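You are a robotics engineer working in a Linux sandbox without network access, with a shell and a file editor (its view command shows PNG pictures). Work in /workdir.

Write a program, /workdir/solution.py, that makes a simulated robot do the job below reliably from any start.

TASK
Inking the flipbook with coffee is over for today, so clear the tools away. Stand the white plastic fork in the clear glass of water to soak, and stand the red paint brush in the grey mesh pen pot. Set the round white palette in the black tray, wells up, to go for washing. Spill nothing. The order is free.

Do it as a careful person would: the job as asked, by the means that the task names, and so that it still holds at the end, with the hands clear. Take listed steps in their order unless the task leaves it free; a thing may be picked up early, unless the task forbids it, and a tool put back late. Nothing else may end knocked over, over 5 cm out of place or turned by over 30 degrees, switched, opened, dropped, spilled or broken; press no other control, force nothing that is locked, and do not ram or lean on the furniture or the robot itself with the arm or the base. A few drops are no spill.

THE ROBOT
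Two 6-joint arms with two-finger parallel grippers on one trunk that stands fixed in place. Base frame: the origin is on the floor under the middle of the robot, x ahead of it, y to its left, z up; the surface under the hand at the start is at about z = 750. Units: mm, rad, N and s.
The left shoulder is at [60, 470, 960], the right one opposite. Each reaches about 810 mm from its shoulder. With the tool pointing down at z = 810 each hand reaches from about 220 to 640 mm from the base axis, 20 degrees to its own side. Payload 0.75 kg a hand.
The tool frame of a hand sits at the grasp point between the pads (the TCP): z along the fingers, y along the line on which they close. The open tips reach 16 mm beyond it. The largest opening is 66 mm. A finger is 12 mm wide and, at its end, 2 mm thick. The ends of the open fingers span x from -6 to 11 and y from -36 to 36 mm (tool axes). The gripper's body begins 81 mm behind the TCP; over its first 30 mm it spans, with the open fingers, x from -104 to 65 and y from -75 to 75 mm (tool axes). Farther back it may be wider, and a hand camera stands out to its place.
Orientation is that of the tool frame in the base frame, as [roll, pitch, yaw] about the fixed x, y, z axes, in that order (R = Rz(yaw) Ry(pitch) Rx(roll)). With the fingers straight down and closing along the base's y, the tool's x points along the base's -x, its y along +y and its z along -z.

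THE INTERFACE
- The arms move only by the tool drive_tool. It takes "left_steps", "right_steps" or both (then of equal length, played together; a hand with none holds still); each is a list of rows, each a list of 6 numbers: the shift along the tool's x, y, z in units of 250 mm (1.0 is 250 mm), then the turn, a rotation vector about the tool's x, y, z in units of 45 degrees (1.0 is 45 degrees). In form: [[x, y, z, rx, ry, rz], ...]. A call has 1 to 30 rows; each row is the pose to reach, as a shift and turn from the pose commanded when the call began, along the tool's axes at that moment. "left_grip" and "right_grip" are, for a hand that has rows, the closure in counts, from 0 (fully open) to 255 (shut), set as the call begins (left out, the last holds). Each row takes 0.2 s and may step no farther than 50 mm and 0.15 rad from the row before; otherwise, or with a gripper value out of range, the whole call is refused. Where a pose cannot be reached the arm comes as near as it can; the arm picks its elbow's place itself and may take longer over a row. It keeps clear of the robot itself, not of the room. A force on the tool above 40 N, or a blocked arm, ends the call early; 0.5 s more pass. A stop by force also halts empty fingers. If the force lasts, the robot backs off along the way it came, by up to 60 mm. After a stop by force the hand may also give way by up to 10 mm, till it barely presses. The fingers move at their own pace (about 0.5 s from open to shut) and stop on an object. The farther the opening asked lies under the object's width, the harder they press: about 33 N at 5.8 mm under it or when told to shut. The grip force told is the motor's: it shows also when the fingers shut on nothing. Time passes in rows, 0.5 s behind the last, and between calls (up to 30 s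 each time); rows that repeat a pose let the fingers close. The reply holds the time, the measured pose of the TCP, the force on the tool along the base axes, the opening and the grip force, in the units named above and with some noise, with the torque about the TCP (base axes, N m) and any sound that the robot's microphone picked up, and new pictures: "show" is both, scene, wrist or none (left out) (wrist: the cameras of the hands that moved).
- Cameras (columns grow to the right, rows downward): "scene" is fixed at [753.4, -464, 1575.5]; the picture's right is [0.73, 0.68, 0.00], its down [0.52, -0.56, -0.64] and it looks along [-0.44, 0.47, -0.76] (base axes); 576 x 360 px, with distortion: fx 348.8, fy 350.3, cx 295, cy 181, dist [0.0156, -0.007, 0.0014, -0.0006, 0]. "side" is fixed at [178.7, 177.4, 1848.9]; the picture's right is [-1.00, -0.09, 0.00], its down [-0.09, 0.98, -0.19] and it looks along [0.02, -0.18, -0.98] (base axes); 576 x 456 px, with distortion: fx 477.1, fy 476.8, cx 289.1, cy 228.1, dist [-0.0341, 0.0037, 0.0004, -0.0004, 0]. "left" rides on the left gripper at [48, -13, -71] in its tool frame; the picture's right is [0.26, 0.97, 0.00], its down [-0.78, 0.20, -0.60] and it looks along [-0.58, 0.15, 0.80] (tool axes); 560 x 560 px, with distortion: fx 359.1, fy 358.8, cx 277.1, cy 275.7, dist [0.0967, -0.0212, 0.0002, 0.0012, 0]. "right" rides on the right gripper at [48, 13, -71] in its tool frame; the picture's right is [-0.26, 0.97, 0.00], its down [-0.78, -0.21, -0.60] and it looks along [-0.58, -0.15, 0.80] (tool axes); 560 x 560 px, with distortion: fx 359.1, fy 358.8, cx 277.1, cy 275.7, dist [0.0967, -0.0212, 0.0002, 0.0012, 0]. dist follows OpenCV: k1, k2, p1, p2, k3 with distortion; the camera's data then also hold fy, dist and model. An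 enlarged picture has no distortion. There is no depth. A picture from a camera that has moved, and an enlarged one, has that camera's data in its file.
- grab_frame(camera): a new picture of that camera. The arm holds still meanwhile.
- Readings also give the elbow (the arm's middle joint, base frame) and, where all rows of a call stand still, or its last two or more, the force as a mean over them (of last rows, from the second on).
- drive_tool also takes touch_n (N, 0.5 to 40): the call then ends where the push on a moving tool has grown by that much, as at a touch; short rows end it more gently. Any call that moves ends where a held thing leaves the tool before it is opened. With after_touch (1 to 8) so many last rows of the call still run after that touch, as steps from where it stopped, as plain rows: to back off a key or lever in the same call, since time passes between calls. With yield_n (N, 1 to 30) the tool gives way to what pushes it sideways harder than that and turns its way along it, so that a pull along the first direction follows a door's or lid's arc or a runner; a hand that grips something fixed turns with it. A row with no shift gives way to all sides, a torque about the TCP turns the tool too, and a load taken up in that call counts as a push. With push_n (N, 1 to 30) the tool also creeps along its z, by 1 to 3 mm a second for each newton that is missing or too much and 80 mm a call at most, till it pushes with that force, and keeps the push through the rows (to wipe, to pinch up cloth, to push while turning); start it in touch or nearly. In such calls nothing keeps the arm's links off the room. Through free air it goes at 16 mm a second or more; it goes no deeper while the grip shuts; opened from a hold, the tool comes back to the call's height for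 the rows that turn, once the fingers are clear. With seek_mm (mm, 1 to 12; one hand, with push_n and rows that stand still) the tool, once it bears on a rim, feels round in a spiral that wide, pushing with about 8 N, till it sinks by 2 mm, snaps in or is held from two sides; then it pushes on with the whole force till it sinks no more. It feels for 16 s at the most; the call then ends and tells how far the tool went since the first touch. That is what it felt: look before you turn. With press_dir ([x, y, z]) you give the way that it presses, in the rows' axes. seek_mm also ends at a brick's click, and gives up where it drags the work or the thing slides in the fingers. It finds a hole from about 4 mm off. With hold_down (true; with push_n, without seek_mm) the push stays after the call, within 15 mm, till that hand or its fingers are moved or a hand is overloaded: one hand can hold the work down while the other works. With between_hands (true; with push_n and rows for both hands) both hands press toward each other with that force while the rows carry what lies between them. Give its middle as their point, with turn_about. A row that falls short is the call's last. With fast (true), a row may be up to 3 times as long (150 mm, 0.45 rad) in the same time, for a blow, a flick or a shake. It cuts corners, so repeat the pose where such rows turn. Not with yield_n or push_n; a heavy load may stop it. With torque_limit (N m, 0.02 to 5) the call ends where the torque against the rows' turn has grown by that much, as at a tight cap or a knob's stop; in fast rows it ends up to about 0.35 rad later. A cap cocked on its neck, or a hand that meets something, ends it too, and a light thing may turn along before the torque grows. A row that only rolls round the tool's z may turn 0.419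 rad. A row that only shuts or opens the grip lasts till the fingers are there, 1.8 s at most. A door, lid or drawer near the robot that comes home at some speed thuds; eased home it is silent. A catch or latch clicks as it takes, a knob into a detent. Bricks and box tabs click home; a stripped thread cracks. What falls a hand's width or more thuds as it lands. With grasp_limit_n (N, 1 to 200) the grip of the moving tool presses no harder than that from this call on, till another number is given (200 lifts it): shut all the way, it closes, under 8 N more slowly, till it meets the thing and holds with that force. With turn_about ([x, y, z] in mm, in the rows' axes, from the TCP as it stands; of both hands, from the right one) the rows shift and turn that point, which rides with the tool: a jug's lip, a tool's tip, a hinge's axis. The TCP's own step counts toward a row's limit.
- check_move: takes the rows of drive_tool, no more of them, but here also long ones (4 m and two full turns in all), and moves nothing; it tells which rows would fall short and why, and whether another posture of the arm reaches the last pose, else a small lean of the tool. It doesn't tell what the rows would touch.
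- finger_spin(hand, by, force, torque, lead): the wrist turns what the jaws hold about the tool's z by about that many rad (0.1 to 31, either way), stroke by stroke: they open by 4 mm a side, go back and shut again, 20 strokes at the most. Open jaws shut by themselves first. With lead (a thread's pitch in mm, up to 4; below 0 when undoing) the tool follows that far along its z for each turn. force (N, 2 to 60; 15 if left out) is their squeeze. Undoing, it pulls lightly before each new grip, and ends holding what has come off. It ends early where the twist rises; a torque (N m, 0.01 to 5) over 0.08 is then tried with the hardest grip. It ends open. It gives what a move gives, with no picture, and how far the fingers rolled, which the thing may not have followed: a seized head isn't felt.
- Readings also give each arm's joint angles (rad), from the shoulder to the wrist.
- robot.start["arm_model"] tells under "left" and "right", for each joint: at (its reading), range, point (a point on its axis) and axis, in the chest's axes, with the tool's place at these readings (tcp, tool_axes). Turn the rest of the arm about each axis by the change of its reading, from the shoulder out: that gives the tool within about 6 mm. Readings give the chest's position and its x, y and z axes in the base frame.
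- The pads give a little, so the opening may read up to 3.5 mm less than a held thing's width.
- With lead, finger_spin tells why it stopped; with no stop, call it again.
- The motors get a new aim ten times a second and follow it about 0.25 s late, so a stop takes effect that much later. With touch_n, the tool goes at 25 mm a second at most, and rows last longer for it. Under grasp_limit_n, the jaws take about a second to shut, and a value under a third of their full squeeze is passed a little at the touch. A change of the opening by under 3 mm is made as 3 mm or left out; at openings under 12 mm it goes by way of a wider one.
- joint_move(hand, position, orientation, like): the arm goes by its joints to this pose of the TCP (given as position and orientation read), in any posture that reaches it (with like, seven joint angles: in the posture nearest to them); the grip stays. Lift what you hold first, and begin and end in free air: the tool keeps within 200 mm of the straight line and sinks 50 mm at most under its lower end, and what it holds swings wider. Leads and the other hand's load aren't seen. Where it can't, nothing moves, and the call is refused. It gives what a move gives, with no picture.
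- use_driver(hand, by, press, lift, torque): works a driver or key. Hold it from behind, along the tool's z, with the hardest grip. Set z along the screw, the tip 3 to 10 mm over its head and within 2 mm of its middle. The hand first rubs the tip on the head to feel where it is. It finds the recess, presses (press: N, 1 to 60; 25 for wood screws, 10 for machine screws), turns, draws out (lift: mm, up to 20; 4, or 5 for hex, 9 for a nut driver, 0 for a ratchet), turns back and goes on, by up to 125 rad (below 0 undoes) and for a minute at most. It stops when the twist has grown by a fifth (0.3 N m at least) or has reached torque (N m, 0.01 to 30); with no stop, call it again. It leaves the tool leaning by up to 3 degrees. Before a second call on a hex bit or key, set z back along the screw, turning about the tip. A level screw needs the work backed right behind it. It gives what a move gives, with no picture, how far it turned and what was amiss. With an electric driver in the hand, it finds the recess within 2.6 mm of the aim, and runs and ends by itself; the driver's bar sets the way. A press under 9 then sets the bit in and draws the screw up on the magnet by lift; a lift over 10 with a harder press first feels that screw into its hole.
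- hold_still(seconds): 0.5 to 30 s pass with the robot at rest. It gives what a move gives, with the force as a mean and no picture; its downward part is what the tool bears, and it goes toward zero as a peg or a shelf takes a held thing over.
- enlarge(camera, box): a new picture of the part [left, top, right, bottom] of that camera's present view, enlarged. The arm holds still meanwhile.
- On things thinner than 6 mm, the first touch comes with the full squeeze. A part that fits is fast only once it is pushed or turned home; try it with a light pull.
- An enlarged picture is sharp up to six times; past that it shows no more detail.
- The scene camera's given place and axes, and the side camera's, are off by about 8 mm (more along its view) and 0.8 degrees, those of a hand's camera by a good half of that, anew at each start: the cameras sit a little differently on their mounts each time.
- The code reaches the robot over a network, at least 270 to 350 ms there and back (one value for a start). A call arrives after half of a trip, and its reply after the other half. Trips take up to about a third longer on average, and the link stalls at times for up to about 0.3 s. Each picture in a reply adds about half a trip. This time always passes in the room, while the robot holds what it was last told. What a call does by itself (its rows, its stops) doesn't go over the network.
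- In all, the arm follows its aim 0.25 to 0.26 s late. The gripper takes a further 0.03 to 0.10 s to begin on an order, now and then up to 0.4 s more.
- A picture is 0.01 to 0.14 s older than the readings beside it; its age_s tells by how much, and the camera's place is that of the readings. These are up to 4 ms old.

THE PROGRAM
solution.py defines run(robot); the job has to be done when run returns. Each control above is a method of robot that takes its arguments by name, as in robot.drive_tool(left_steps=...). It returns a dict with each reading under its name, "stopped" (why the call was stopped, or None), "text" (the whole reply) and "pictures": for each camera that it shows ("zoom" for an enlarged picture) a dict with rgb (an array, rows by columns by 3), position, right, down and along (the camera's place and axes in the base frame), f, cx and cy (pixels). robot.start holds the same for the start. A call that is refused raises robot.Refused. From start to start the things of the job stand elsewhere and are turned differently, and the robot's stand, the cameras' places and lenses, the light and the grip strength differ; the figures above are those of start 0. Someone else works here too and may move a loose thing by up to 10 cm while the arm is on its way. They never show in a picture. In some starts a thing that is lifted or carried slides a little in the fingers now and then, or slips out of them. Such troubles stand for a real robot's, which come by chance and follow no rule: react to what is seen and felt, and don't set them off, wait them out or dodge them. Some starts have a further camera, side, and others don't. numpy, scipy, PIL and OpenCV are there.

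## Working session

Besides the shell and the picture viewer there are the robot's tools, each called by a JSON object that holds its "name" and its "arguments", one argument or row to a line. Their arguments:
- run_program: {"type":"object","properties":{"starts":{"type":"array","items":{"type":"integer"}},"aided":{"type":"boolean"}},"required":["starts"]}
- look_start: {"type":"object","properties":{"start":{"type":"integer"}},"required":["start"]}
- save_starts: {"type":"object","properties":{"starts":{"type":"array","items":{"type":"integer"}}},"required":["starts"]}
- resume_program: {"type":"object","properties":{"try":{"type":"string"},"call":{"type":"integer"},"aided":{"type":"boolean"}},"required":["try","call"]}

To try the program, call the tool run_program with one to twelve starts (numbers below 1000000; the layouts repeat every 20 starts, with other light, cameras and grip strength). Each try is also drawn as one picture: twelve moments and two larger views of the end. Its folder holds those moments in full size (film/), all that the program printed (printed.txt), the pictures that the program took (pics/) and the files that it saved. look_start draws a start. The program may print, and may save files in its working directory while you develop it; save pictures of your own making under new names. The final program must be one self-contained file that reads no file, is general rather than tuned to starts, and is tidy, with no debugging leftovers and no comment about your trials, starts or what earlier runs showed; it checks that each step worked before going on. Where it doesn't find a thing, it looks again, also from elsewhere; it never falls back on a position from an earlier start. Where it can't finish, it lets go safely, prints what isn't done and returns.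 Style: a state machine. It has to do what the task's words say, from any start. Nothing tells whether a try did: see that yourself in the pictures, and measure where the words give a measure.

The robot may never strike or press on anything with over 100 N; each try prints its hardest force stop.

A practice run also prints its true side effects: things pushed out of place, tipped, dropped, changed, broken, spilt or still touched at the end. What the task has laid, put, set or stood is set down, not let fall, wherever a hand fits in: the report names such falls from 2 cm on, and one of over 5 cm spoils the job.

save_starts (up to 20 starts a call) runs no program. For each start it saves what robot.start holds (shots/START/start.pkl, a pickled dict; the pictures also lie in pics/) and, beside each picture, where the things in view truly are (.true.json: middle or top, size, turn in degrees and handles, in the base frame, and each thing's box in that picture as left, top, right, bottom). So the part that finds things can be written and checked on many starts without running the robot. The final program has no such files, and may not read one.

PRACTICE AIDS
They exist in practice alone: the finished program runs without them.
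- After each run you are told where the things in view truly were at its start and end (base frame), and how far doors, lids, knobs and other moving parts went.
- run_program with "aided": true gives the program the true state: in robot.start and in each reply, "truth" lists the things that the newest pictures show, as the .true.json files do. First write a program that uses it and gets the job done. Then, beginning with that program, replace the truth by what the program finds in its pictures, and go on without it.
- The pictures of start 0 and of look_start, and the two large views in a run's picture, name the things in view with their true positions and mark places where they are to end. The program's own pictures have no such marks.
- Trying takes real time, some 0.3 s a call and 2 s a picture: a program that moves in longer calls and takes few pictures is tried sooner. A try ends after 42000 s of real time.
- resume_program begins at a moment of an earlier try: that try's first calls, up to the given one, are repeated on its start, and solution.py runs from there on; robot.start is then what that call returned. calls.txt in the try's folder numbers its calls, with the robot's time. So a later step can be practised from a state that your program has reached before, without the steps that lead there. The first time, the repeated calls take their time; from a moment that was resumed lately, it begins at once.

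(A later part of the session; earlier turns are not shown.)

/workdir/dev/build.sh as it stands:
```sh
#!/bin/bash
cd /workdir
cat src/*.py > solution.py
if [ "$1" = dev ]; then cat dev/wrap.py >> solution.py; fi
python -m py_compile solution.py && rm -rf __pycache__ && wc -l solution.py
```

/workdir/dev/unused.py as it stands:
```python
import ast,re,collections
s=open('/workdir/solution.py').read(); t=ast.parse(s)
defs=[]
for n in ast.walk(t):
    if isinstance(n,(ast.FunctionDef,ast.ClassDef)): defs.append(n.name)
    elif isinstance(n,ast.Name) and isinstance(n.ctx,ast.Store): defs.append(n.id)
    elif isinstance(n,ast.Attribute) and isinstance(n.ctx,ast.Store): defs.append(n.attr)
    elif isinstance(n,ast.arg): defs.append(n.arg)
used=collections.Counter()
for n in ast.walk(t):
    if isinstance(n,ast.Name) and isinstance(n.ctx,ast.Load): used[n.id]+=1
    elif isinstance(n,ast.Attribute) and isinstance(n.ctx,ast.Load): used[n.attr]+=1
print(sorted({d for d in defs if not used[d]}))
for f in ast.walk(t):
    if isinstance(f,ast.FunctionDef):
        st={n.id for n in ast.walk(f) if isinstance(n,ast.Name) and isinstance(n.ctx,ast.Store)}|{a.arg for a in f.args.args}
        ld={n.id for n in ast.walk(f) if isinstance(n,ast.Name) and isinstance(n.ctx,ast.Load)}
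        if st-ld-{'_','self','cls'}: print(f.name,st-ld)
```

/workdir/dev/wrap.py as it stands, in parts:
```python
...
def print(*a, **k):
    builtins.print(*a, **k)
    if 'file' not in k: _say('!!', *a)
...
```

{"name": "run_program", "arguments": {
  "starts": [5,114,260,262,273,274,276,284],
  "aided": true
}}

```text
start 5: the program ran to its end; ended at 680 s after 242 calls; force stops 0; side effects: none; picture: runs/034_start5/film.png
truly, at the start (base frame, mm): stained plastic fork middle [480.0, 187.0, 756.0], turned 110.0 degrees; rinsing glass middle [341.0, 173.0, 796.0], turned -121.0 degrees; paint palette middle [624.0, 172.0, 757.0], turned 82.0 degrees; card tray top [420.0, 410.0, 754.0], turned -90.0 degrees; paint brush middle [491.0, -110.0, 754.0], turned -63.0 degrees; pen pot middle [259.0, -32.0, 799.0], turned 171.0 degrees; small coffee jug middle [610.0, -60.0, 790.0], turned -65.0 degrees; card tray middle [420.0, 410.0, 782.0], turned -90.0 degrees; paper napkin middle [520.0, -200.0, 750.0], its own corners [[443.0, -150.0, 750.0], [470.0, -277.0, 750.0], [597.0, -250.0, 751.0], [570.0, -123.0, 751.0]], 100% lying open
truly, at the end (base frame, mm): stained plastic fork middle [354.0, 185.0, 820.0], turned 42.0 degrees; rinsing glass middle [341.0, 173.0, 796.0], turned -121.0 degrees; paint palette middle [465.0, 409.0, 761.0], turned 103.0 degrees; card tray top [420.0, 410.0, 754.0], turned -90.0 degrees; paint brush middle [247.0, -18.0, 831.0], turned -52.0 degrees; pen pot middle [259.0, -32.0, 799.0], turned 171.0 degrees; card tray middle [420.0, 410.0, 783.0], turned -90.0 degrees; mug middle [570.0, -700.0, 957.0], turned 110.0 degrees
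truly, parts that move: desk fan vanes turns from 0 (shut) to 180 (open) degrees: 0 at the start, 0 to 0 on the way, 0 at the end; desk fan speed dial turns from 0 (shut) to 120 (open) degrees: 0 at the start, 0 to 0 on the way, 0 at the end; dial turns from 0 (shut) to 355 (open) degrees: 0 at the start, 0 to 0 on the way, 0 at the end; key lamp switch turns from -8 (shut) to 8 (open) degrees: 8 at the start, 8 to 8 on the way, 8 at the end; light pad power key slides from 0 (shut) to 2 (open) mm: -0 at the start, -0 to -0 on the way, -0 at the end
In 'approach': the palette is not under the hand.
The fork is in the glass.
The brush is in the pot.
The palette is in the tray.

start 114: the program ran to its end; ended at 770 s after 280 calls; force stops 0; side effects: none; picture: runs/034_start114/film.png
truly, at the start (base frame, mm): stained plastic fork middle [381.0, -45.0, 756.0], turned -85.0 degrees; rinsing glass middle [270.0, -62.0, 796.0], turned 13.0 degrees; paint palette middle [573.0, -37.0, 757.0], turned -97.0 degrees; card tray top [370.0, 210.0, 754.0], turned -90.0 degrees; paint brush middle [479.0, -240.0, 753.0], turned -97.0 degrees; pen pot middle [298.0, -202.0, 799.0], turned -73.0 degrees; card tray middle [370.0, 210.0, 782.0], turned -90.0 degrees; small coffee jug middle [560.0, -260.0, 790.0], turned -65.0 degrees; paper napkin middle [470.0, -400.0, 750.0], its own corners [[393.0, -350.0, 750.0], [420.0, -477.0, 750.0], [547.0, -450.0, 751.0], [520.0, -323.0, 751.0]], 100% lying open
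truly, at the end (base frame, mm): stained plastic fork middle [254.0, -53.0, 820.0], turned 150.0 degrees; rinsing glass middle [270.0, -62.0, 796.0], turned 13.0 degrees; paint palette middle [421.0, 211.0, 761.0], turned -63.0 degrees; card tray top [370.0, 210.0, 754.0], turned -90.0 degrees; paint brush middle [311.0, -216.0, 830.0], turned 144.0 degrees; pen pot middle [297.0, -202.0, 799.0], turned -73.0 degrees; pencil middle [350.0, 562.0, 754.0], turned -90.0 degrees; paper napkin middle [471.0, -401.0, 750.0], its own corners [[395.0, -350.0, 750.0], [419.0, -477.0, 750.0], [547.0, -453.0, 751.0], [522.0, -325.0, 751.0]], 100% lying open; half-inked card middle [520.0, 450.0, 759.0], its own corners [[472.0, 526.0, 759.0], [472.0, 374.0, 759.0], [568.0, 374.0, 759.0], [568.0, 526.0, 759.0]], 100% lying open; light pad middle [525.0, 470.0, 754.0], turned -90.0 degrees; card tray middle [370.0, 210.0, 783.0], turned -90.0 degrees; wrapped pack of cards middle [560.0, -540.0, 762.0], turned -10.0 degrees
truly, parts that move: light pad power key slides from 0 (shut) to 2 (open) mm: -0 at the start, -0 to -0 on the way, -0 at the end; desk fan vanes turns from 0 (shut) to 180 (open) degrees: 0 at the start, 0 to 0 on the way, 0 at the end; dial turns from 0 (shut) to 355 (open) degrees: 0 at the start, 0 to 0 on the way, 0 at the end; desk fan speed dial turns from 0 (shut) to 120 (open) degrees: 0 at the start, 0 to 0 on the way, 0 at the end
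The fork is in the glass.
The brush is in the pot.
The palette is in the tray.

start 260: the program ran to its end; ended at 688 s after 255 calls; force stops 0; side effects: none; picture: runs/034_start260/film.png
truly, at the start (base frame, mm): stained plastic fork middle [429.0, -185.0, 756.0], turned -94.0 degrees; rinsing glass middle [343.0, 46.0, 796.0], turned -55.0 degrees; paint palette middle [579.0, -25.0, 757.0], turned 91.0 degrees; card tray top [370.0, 260.0, 754.0], turned -90.0 degrees; paint brush middle [481.0, -248.0, 754.0], turned -81.0 degrees; pen pot middle [231.0, -105.0, 799.0], turned -78.0 degrees; small coffee jug middle [560.0, -210.0, 790.0], turned -65.0 degrees; paper napkin middle [470.0, -350.0, 750.0], its own corners [[393.0, -300.0, 750.0], [420.0, -427.0, 750.0], [547.0, -400.0, 751.0], [520.0, -273.0, 751.0]], 100% lying open; card tray middle [370.0, 260.0, 782.0], turned -90.0 degrees; wrapped pack of cards middle [560.0, -490.0, 762.0], turned -10.0 degrees
truly, at the end (base frame, mm): stained plastic fork middle [361.0, 50.0, 820.0], turned 18.0 degrees; rinsing glass middle [343.0, 46.0, 796.0], turned -55.0 degrees; paint palette middle [394.0, 259.0, 761.0], turned 176.0 degrees; card tray top [370.0, 260.0, 754.0], turned -90.0 degrees; paint brush middle [219.0, -89.0, 831.0], turned -39.0 degrees; pen pot middle [231.0, -105.0, 799.0], turned -78.0 degrees; pencil middle [350.0, 612.0, 754.0], turned -90.0 degrees; card tray middle [370.0, 260.0, 783.0], turned -90.0 degrees; half-inked card middle [520.0, 500.0, 759.0], its own corners [[472.0, 576.0, 759.0], [472.0, 424.0, 759.0], [568.0, 424.0, 759.0], [568.0, 576.0, 759.0]], 100% lying open; paper napkin middle [470.0, -350.0, 750.0], its own corners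 [[393.0, -300.0, 750.0], [420.0, -427.0, 750.0], [547.0, -400.0, 751.0], [520.0, -273.0, 751.0]], 100% lying open; light pad middle [525.0, 520.0, 754.0], turned -90.0 degrees; wrapped pack of cards middle [560.0, -490.0, 762.0], turned -10.0 degrees; eraser middle [470.0, 690.0, 755.0], turned -20.0 degrees
truly, parts that move: desk fan vanes turns from 0 (shut) to 180 (open) degrees: 0 at the start, 0 to 0 on the way, 0 at the end; desk fan speed dial turns from 0 (shut) to 120 (open) degrees: 0 at the start, 0 to 0 on the way, 0 at the end; key lamp switch turns from -8 (shut) to 8 (open) degrees: 8 at the start, 8 to 8 on the way, 8 at the end; dial turns from 0 (shut) to 355 (open) degrees: 0 at the start, 0 to 0 on the way, 0 at the end; light pad power key slides from 0 (shut) to 2 (open) mm: -0 at the start, -0 to -0 on the way, -0 at the end
The fork is in the glass.
The brush is in the pot.
The palette is in the tray.

start 262: the program ran to its end; ended at 624 s after 216 calls; force stops 0; side effects: none; picture: runs/034_start262/film.png
truly, at the start (base frame, mm): stained plastic fork middle [492.0, 63.0, 756.0], turned 91.0 degrees; rinsing glass middle [327.0, 90.0, 796.0], turned 170.0 degrees; paint palette middle [640.0, 96.0, 757.0], turned -90.0 degrees; card tray top [420.0, 310.0, 754.0], turned -90.0 degrees; paint brush middle [450.0, -30.0, 753.0], turned 89.0 degrees; pen pot middle [325.0, -212.0, 799.0], turned -149.0 degrees; small coffee jug middle [610.0, -160.0, 790.0], turned -65.0 degrees; paper napkin middle [520.0, -300.0, 750.0], its own corners [[443.0, -250.0, 750.0], [470.0, -377.0, 750.0], [597.0, -350.0, 751.0], [570.0, -223.0, 751.0]], 100% lying open; card tray middle [420.0, 310.0, 782.0], turned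 -90.0 degrees
truly, at the end (base frame, mm): stained plastic fork middle [320.0, 73.0, 820.0], turned -105.0 degrees; rinsing glass middle [327.0, 90.0, 796.0], turned 170.0 degrees; paint palette middle [470.0, 310.0, 761.0], turned -98.0 degrees; card tray top [420.0, 310.0, 754.0], turned -90.0 degrees; paint brush middle [342.0, -222.0, 830.0], turned 155.0 degrees; pen pot middle [325.0, -212.0, 799.0], turned -149.0 degrees; card tray middle [420.0, 310.0, 783.0], turned -90.0 degrees; pencil middle [400.0, 662.0, 754.0], turned -90.0 degrees
truly, parts that move: desk fan vanes turns from 0 (shut) to 180 (open) degrees: 0 at the start, 0 to 0 on the way, 0 at the end; key lamp switch turns from -8 (shut) to 8 (open) degrees: 8 at the start, 8 to 8 on the way, 8 at the end; dial turns from 0 (shut) to 355 (open) degrees: 0 at the start, 0 to 0 on the way, 0 at the end; light pad power key slides from 0 (shut) to 2 (open) mm: -0 at the start, -0 to -0 on the way, -0 at the end; desk fan speed dial turns from 0 (shut) to 120 (open) degrees: 0 at the start, 0 to 0 on the way, 0 at the end
The fork is in the glass.
The brush is in the pot.
The palette is in the tray.

start 273: the program ran to its end; ended at 832 s after 300 calls; force stops 0; side effects: none; picture: runs/034_start273/film.png
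truly, at the start (base frame, mm): stained plastic fork middle [431.0, -28.0, 756.0], turned 121.0 degrees; rinsing glass middle [302.0, -68.0, 796.0], turned 163.0 degrees; paint palette middle [597.0, -33.0, 757.0], turned -92.0 degrees; card tray top [370.0, 210.0, 754.0], turned -90.0 degrees; paint brush middle [389.0, -246.0, 753.0], turned 180.0 degrees; pen pot middle [225.0, -198.0, 799.0], turned -16.0 degrees; card tray middle [370.0, 210.0, 782.0], turned -90.0 degrees; small coffee jug middle [560.0, -260.0, 790.0], turned -65.0 degrees; paper napkin middle [470.0, -400.0, 750.0], its own corners [[393.0, -350.0, 750.0], [420.0, -477.0, 750.0], [547.0, -450.0, 751.0], [520.0, -323.0, 751.0]], 100% lying open; finished card middle [606.0, 187.0, 750.0], its own corners [[557.0, 263.0, 750.0], [558.0, 111.0, 750.0], [655.0, 111.0, 750.0], [653.0, 264.0, 750.0]], 100% lying open
truly, at the end (base frame, mm): stained plastic fork middle [297.0, -85.0, 820.0], turned -110.0 degrees; rinsing glass middle [302.0, -68.0, 796.0], turned 163.0 degrees; paint palette middle [343.0, 212.0, 761.0], turned -139.0 degrees; card tray top [370.0, 210.0, 754.0], turned -90.0 degrees; paint brush middle [213.0, -182.0, 830.0], turned -39.0 degrees; pen pot middle [225.0, -198.0, 799.0], turned -16.0 degrees; pencil middle [350.0, 562.0, 754.0], turned -90.0 degrees; paper napkin middle [470.0, -400.0, 750.0], its own corners [[393.0, -350.0, 750.0], [420.0, -477.0, 750.0], [547.0, -450.0, 751.0], [520.0, -323.0, 751.0]], 100% lying open; half-inked card middle [520.0, 450.0, 759.0], its own corners [[472.0, 526.0, 759.0], [472.0, 374.0, 759.0], [568.0, 374.0, 759.0], [568.0, 526.0, 759.0]], 100% lying open; light pad middle [525.0, 470.0, 754.0], turned -90.0 degrees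; eraser middle [470.0, 640.0, 755.0], turned -20.0 degrees; card tray middle [370.0, 210.0, 783.0], turned -90.0 degrees; wrapped pack of cards middle [560.0, -540.0, 762.0], turned -10.0 degrees
truly, parts that move: light pad power key slides from 0 (shut) to 2 (open) mm: -0 at the start, -0 to -0 on the way, -0 at the end; desk fan vanes turns from 0 (shut) to 180 (open) degrees: 0 at the start, 0 to 0 on the way, 0 at the end; key lamp switch turns from -8 (shut) to 8 (open) degrees: 8 at the start, 8 to 8 on the way, 8 at the end; dial turns from 0 (shut) to 355 (open) degrees: 0 at the start, 0 to 0 on the way, 0 at the end; desk fan speed dial turns from 0 (shut) to 120 (open) degrees: 0 at the start, 0 to 0 on the way, 0 at the end
In 'grasp': the right arm stopped: stopped in row 7 (right hand): the held thing left the tool; the commanded pose is now the measured one.
The fork is in the glass.
The brush is in the pot.
The palette is in the tray.

start 274: the program ran to its end; ended at 701 s after 263 calls; force stops 0; side effects: none; picture: runs/034_start274/film.png
truly, at the start (base frame, mm): stained plastic fork middle [381.0, -45.0, 756.0], turned -85.0 degrees; rinsing glass middle [270.0, -62.0, 796.0], turned 13.0 degrees; paint palette middle [573.0, -37.0, 757.0], turned -97.0 degrees; card tray top [370.0, 210.0, 754.0], turned -90.0 degrees; paint brush middle [479.0, -240.0, 753.0], turned -97.0 degrees; pen pot middle [298.0, -202.0, 799.0], turned -73.0 degrees; card tray middle [370.0, 210.0, 782.0], turned -90.0 degrees; small coffee jug middle [560.0, -260.0, 790.0], turned -65.0 degrees; paper napkin middle [470.0, -400.0, 750.0], its own corners [[393.0, -350.0, 750.0], [420.0, -477.0, 750.0], [547.0, -450.0, 751.0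], [520.0, -323.0, 751.0]], 100% lying open; finished card middle [606.0, 187.0, 750.0], its own corners [[557.0, 263.0, 750.0], [558.0, 111.0, 750.0], [655.0, 112.0, 750.0], [653.0, 264.0, 750.0]], 100% lying open
truly, at the end (base frame, mm): stained plastic fork middle [253.0, -54.0, 821.0], turned 145.0 degrees; rinsing glass middle [270.0, -62.0, 796.0], turned 13.0 degrees; paint palette middle [421.0, 213.0, 761.0], turned -64.0 degrees; card tray top [370.0, 210.0, 754.0], turned -90.0 degrees; paint brush middle [280.0, -196.0, 830.0], turned -16.0 degrees; pen pot middle [298.0, -202.0, 799.0], turned -73.0 degrees; pencil middle [350.0, 562.0, 754.0], turned -90.0 degrees; paper napkin middle [470.0, -400.0, 750.0], its own corners [[393.0, -350.0, 750.0], [420.0, -477.0, 750.0], [547.0, -450.0, 751.0], [520.0, -323.0, 751.0]], 100% lying open; half-inked card middle [520.0, 450.0, 759.0], its own corners [[472.0, 526.0, 759.0], [472.0, 374.0, 759.0], [568.0, 374.0, 759.0], [568.0, 526.0, 759.0]], 100% lying open; light pad middle [525.0, 470.0, 754.0], turned -90.0 degrees; eraser middle [470.0, 640.0, 755.0], turned -20.0 degrees; card tray middle [370.0, 210.0, 783.0], turned -90.0 degrees; wrapped pack of cards middle [560.0, -540.0, 762.0], turned -10.0 degrees
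truly, parts that move: light pad power key slides from 0 (shut) to 2 (open) mm: -0 at the start, -0 to -0 on the way, -0 at the end; desk fan vanes turns from 0 (shut) to 180 (open) degrees: 0 at the start, 0 to 0 on the way, 0 at the end; dial turns from 0 (shut) to 355 (open) degrees: 0 at the start, 0 to 0 on the way, 0 at the end; desk fan speed dial turns from 0 (shut) to 120 (open) degrees: 0 at the start, 0 to 0 on the way, 0 at the end
In 'grasp': the right arm stopped: stopped in row 8 (right hand): the held thing left the tool; the commanded pose is now the measured one.
The fork is in the glass.
The brush is in the pot.
The palette is in the tray.

start 276: the program ran to its end; ended at 844 s after 287 calls; force stops 0; side effects: none; picture: runs/034_start276/film.png
truly, at the start (base frame, mm): stained plastic fork middle [447.0, 79.0, 756.0], turned -96.0 degrees; rinsing glass middle [234.0, 92.0, 796.0], turned 162.0 degrees; paint palette middle [606.0, 53.0, 757.0], turned -86.0 degrees; card tray top [420.0, 310.0, 754.0], turned -90.0 degrees; paint brush middle [438.0, -235.0, 753.0], turned -128.0 degrees; pen pot middle [349.0, -64.0, 799.0], turned -159.0 degrees; card tray middle [420.0, 310.0, 782.0], turned -90.0 degrees
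truly, at the end (base frame, mm): stained plastic fork middle [217.0, 86.0, 820.0], turned -159.0 degrees; rinsing glass middle [234.0, 92.0, 796.0], turned 162.0 degrees; paint palette middle [469.0, 309.0, 761.0], turned -42.0 degrees; card tray top [420.0, 310.0, 754.0], turned -90.0 degrees; paint brush middle [354.0, -45.0, 831.0], turned -92.0 degrees; pen pot middle [349.0, -64.0, 799.0], turned -159.0 degrees; card tray middle [420.0, 310.0, 783.0], turned -90.0 degrees; pencil middle [400.0, 662.0, 754.0], turned -90.0 degrees
truly, parts that move: desk fan vanes turns from 0 (shut) to 180 (open) degrees: 0 at the start, 0 to 0 on the way, 0 at the end; key lamp switch turns from -8 (shut) to 8 (open) degrees: 8 at the start, 8 to 8 on the way, 8 at the end; light pad power key slides from 0 (shut) to 2 (open) mm: -0 at the start, -0 to -0 on the way, -0 at the end; dial turns from 0 (shut) to 355 (open) degrees: 0 at the start, 0 to 0 on the way, 0 at the end
In 'approach': the palette is not under the hand.
In 'carry_palette': the left arm stopped: stopped in row 6 (left hand): the held thing left the tool; the commanded pose is now the measured one.
The fork is in the glass.
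The brush is in the pot.
The palette is in the tray.

start 284: the program ran to its end; ended at 749 s after 275 calls; force stops 0; side effects: none; picture: runs/034_start284/film.png
truly, at the start (base frame, mm): stained plastic fork middle [430.0, -126.0, 756.0], turned -90.0 degrees; rinsing glass middle [327.0, -38.0, 796.0], turned 36.0 degrees; paint palette middle [553.0, -57.0, 757.0], turned -77.0 degrees; card tray top [370.0, 210.0, 754.0], turned -90.0 degrees; paint brush middle [470.0, -263.0, 753.0], turned -90.0 degrees; pen pot middle [261.0, -216.0, 799.0], turned 118.0 degrees; card tray middle [370.0, 210.0, 782.0], turned -90.0 degrees; small coffee jug middle [560.0, -260.0, 790.0], turned -65.0 degrees; paper napkin middle [470.0, -400.0, 750.0], its own corners [[393.0, -350.0, 750.0], [420.0, -477.0, 750.0], [547.0, -450.0, 751.0], [520.0, -323.0, 751.0]], 100% lying open
truly, at the end (base frame, mm): stained plastic fork middle [316.0, -23.0, 820.0], turned 133.0 degrees; rinsing glass middle [327.0, -38.0, 796.0], turned 36.0 degrees; paint palette middle [419.0, 211.0, 761.0], turned -54.0 degrees; card tray top [370.0, 210.0, 754.0], turned -90.0 degrees; paint brush middle [281.0, -216.0, 830.0], turned 172.0 degrees; pen pot middle [261.0, -216.0, 799.0], turned 118.0 degrees; pencil middle [350.0, 562.0, 754.0], turned -90.0 degrees; paper napkin middle [470.0, -400.0, 750.0], its own corners [[393.0, -350.0, 750.0], [420.0, -477.0, 750.0], [547.0, -450.0, 751.0], [520.0, -323.0, 751.0]], 100% lying open; half-inked card middle [520.0, 450.0, 759.0], its own corners [[472.0, 526.0, 759.0], [472.0, 374.0, 759.0], [568.0, 374.0, 759.0], [568.0, 526.0, 759.0]], 100% lying open; eraser middle [470.0, 640.0, 755.0], turned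 -20.0 degrees; light pad middle [525.0, 470.0, 754.0], turned -90.0 degrees; card tray middle [370.0, 210.0, 783.0], turned -90.0 degrees; wrapped pack of cards middle [560.0, -540.0, 762.0], turned -10.0 degrees
truly, parts that move: light pad power key slides from 0 (shut) to 2 (open) mm: -0 at the start, -0 to -0 on the way, -0 at the end; desk fan vanes turns from 0 (shut) to 180 (open) degrees: 0 at the start, 0 to 0 on the way, 0 at the end; desk fan speed dial turns from 0 (shut) to 120 (open) degrees: 0 at the start, 0 to 0 on the way, 0 at the end; dial turns from 0 (shut) to 355 (open) degrees: 0 at the start, 0 to 0 on the way, 0 at the end
In 'approach': the palette is not under the hand.
The fork is in the glass.
The brush is in the pot.
The palette is in the tray.
```

```bash
cd /workdir
for d in runs/034_*; do echo "$(basename $d): approaches $(grep -c APPROACH $d/log.txt) grasps $(grep -c GRASP $d/log.txt) searches $(grep -c SEARCH $d/log.txt) bugs $(grep -c BUG $d/log.txt)"; done
python - <<'E'
import re,glob,numpy as np,collections
E=collections.defaultdict(list)
for f in sorted(glob.glob('runs/034*/log.txt')):
    for l in open(f):
        if ' see ' in l:
            for n,x,y,s in re.findall(r'(\w{3})\((-?\d+),(-?\d+)[^)]*\)(\*?)',l):
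                if s: E[n].append(np.hypot(int(x),int(y)))
print({n:(len(v),round(max(v))) for n,v in E.items()})
E
dev/build.sh; python dev/unused.py 2>&1 | tail -3; grep -c "DEV WRAPPER\|truth\|pickle" solution.py; cp solution.py dev/solution_035.py
```

```text
034_start114: approaches 5 grasps 5 searches 7 bugs 0
034_start260: approaches 4 grasps 4 searches 6 bugs 0
034_start262: approaches 3 grasps 3 searches 6 bugs 0
034_start273: approaches 5 grasps 5 searches 7 bugs 0
034_start274: approaches 5 grasps 5 searches 6 bugs 0
034_start276: approaches 5 grasps 4 searches 8 bugs 0
034_start284: approaches 5 grasps 4 searches 6 bugs 0
034_start5: approaches 4 grasps 3 searches 6 bugs 0
{'pal': (56, 10), 'jug': (27, 19), 'bru': (27, 9), 'pot': (32, 8), 'gla': (33, 8), 'for': (23, 5), 'tra': (9, 6)}
1802 solution.py
['_', 'score']
rough_perch {'score'}
0
```

```bash
cd /workdir && sed -n '/^def rough_perch/,/^def fine_perch/p' src/20_vision.py
```

```text
def rough_perch(views, spot, reach):
    """The likeliest pose of the palette near a spot: where the views show a light disc against the dark."""
    ways, slopes = combinations(np.radians(np.arange(0, 360, 15)), np.radians([24, 32, 40, 48, 56]))
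    tilts = turn(np.vstack([slopes[:, None] * heading(ways), np.zeros((4, 3))]))
    heights = np.r_[78 * np.sin(slopes), 0, 65, 80, 95]
    spots, spokes = grid(spot - reach, spot + reach, 8.0), heading(np.arange(24) * np.pi / 12)
    rings = np.array([71 * spokes, 88 * spokes]) + 12 * UP
    scores = np.zeros((len(tilts), len(spots)))
    for view in views:
        light = whites(cv2.GaussianBlur(view.rgb, (0, 0), 1.5))
        for score, tilt, height in zip(scores, tilts, heights):
            inner, outer = view.sample(light, (rings @ tilt.T)[:, None] + (spots + height * UP)[:, None])
            score += np.nan_to_num(np.clip(inner - outer, 0, 0.7), nan=0.25).mean(1)
    pose, spot = np.unravel_index(scores.argmax(), scores.shape)
    return Perch(spots[spot] + heights[pose] * UP, tilts[pose])


def fine_perch(views, perch):
```

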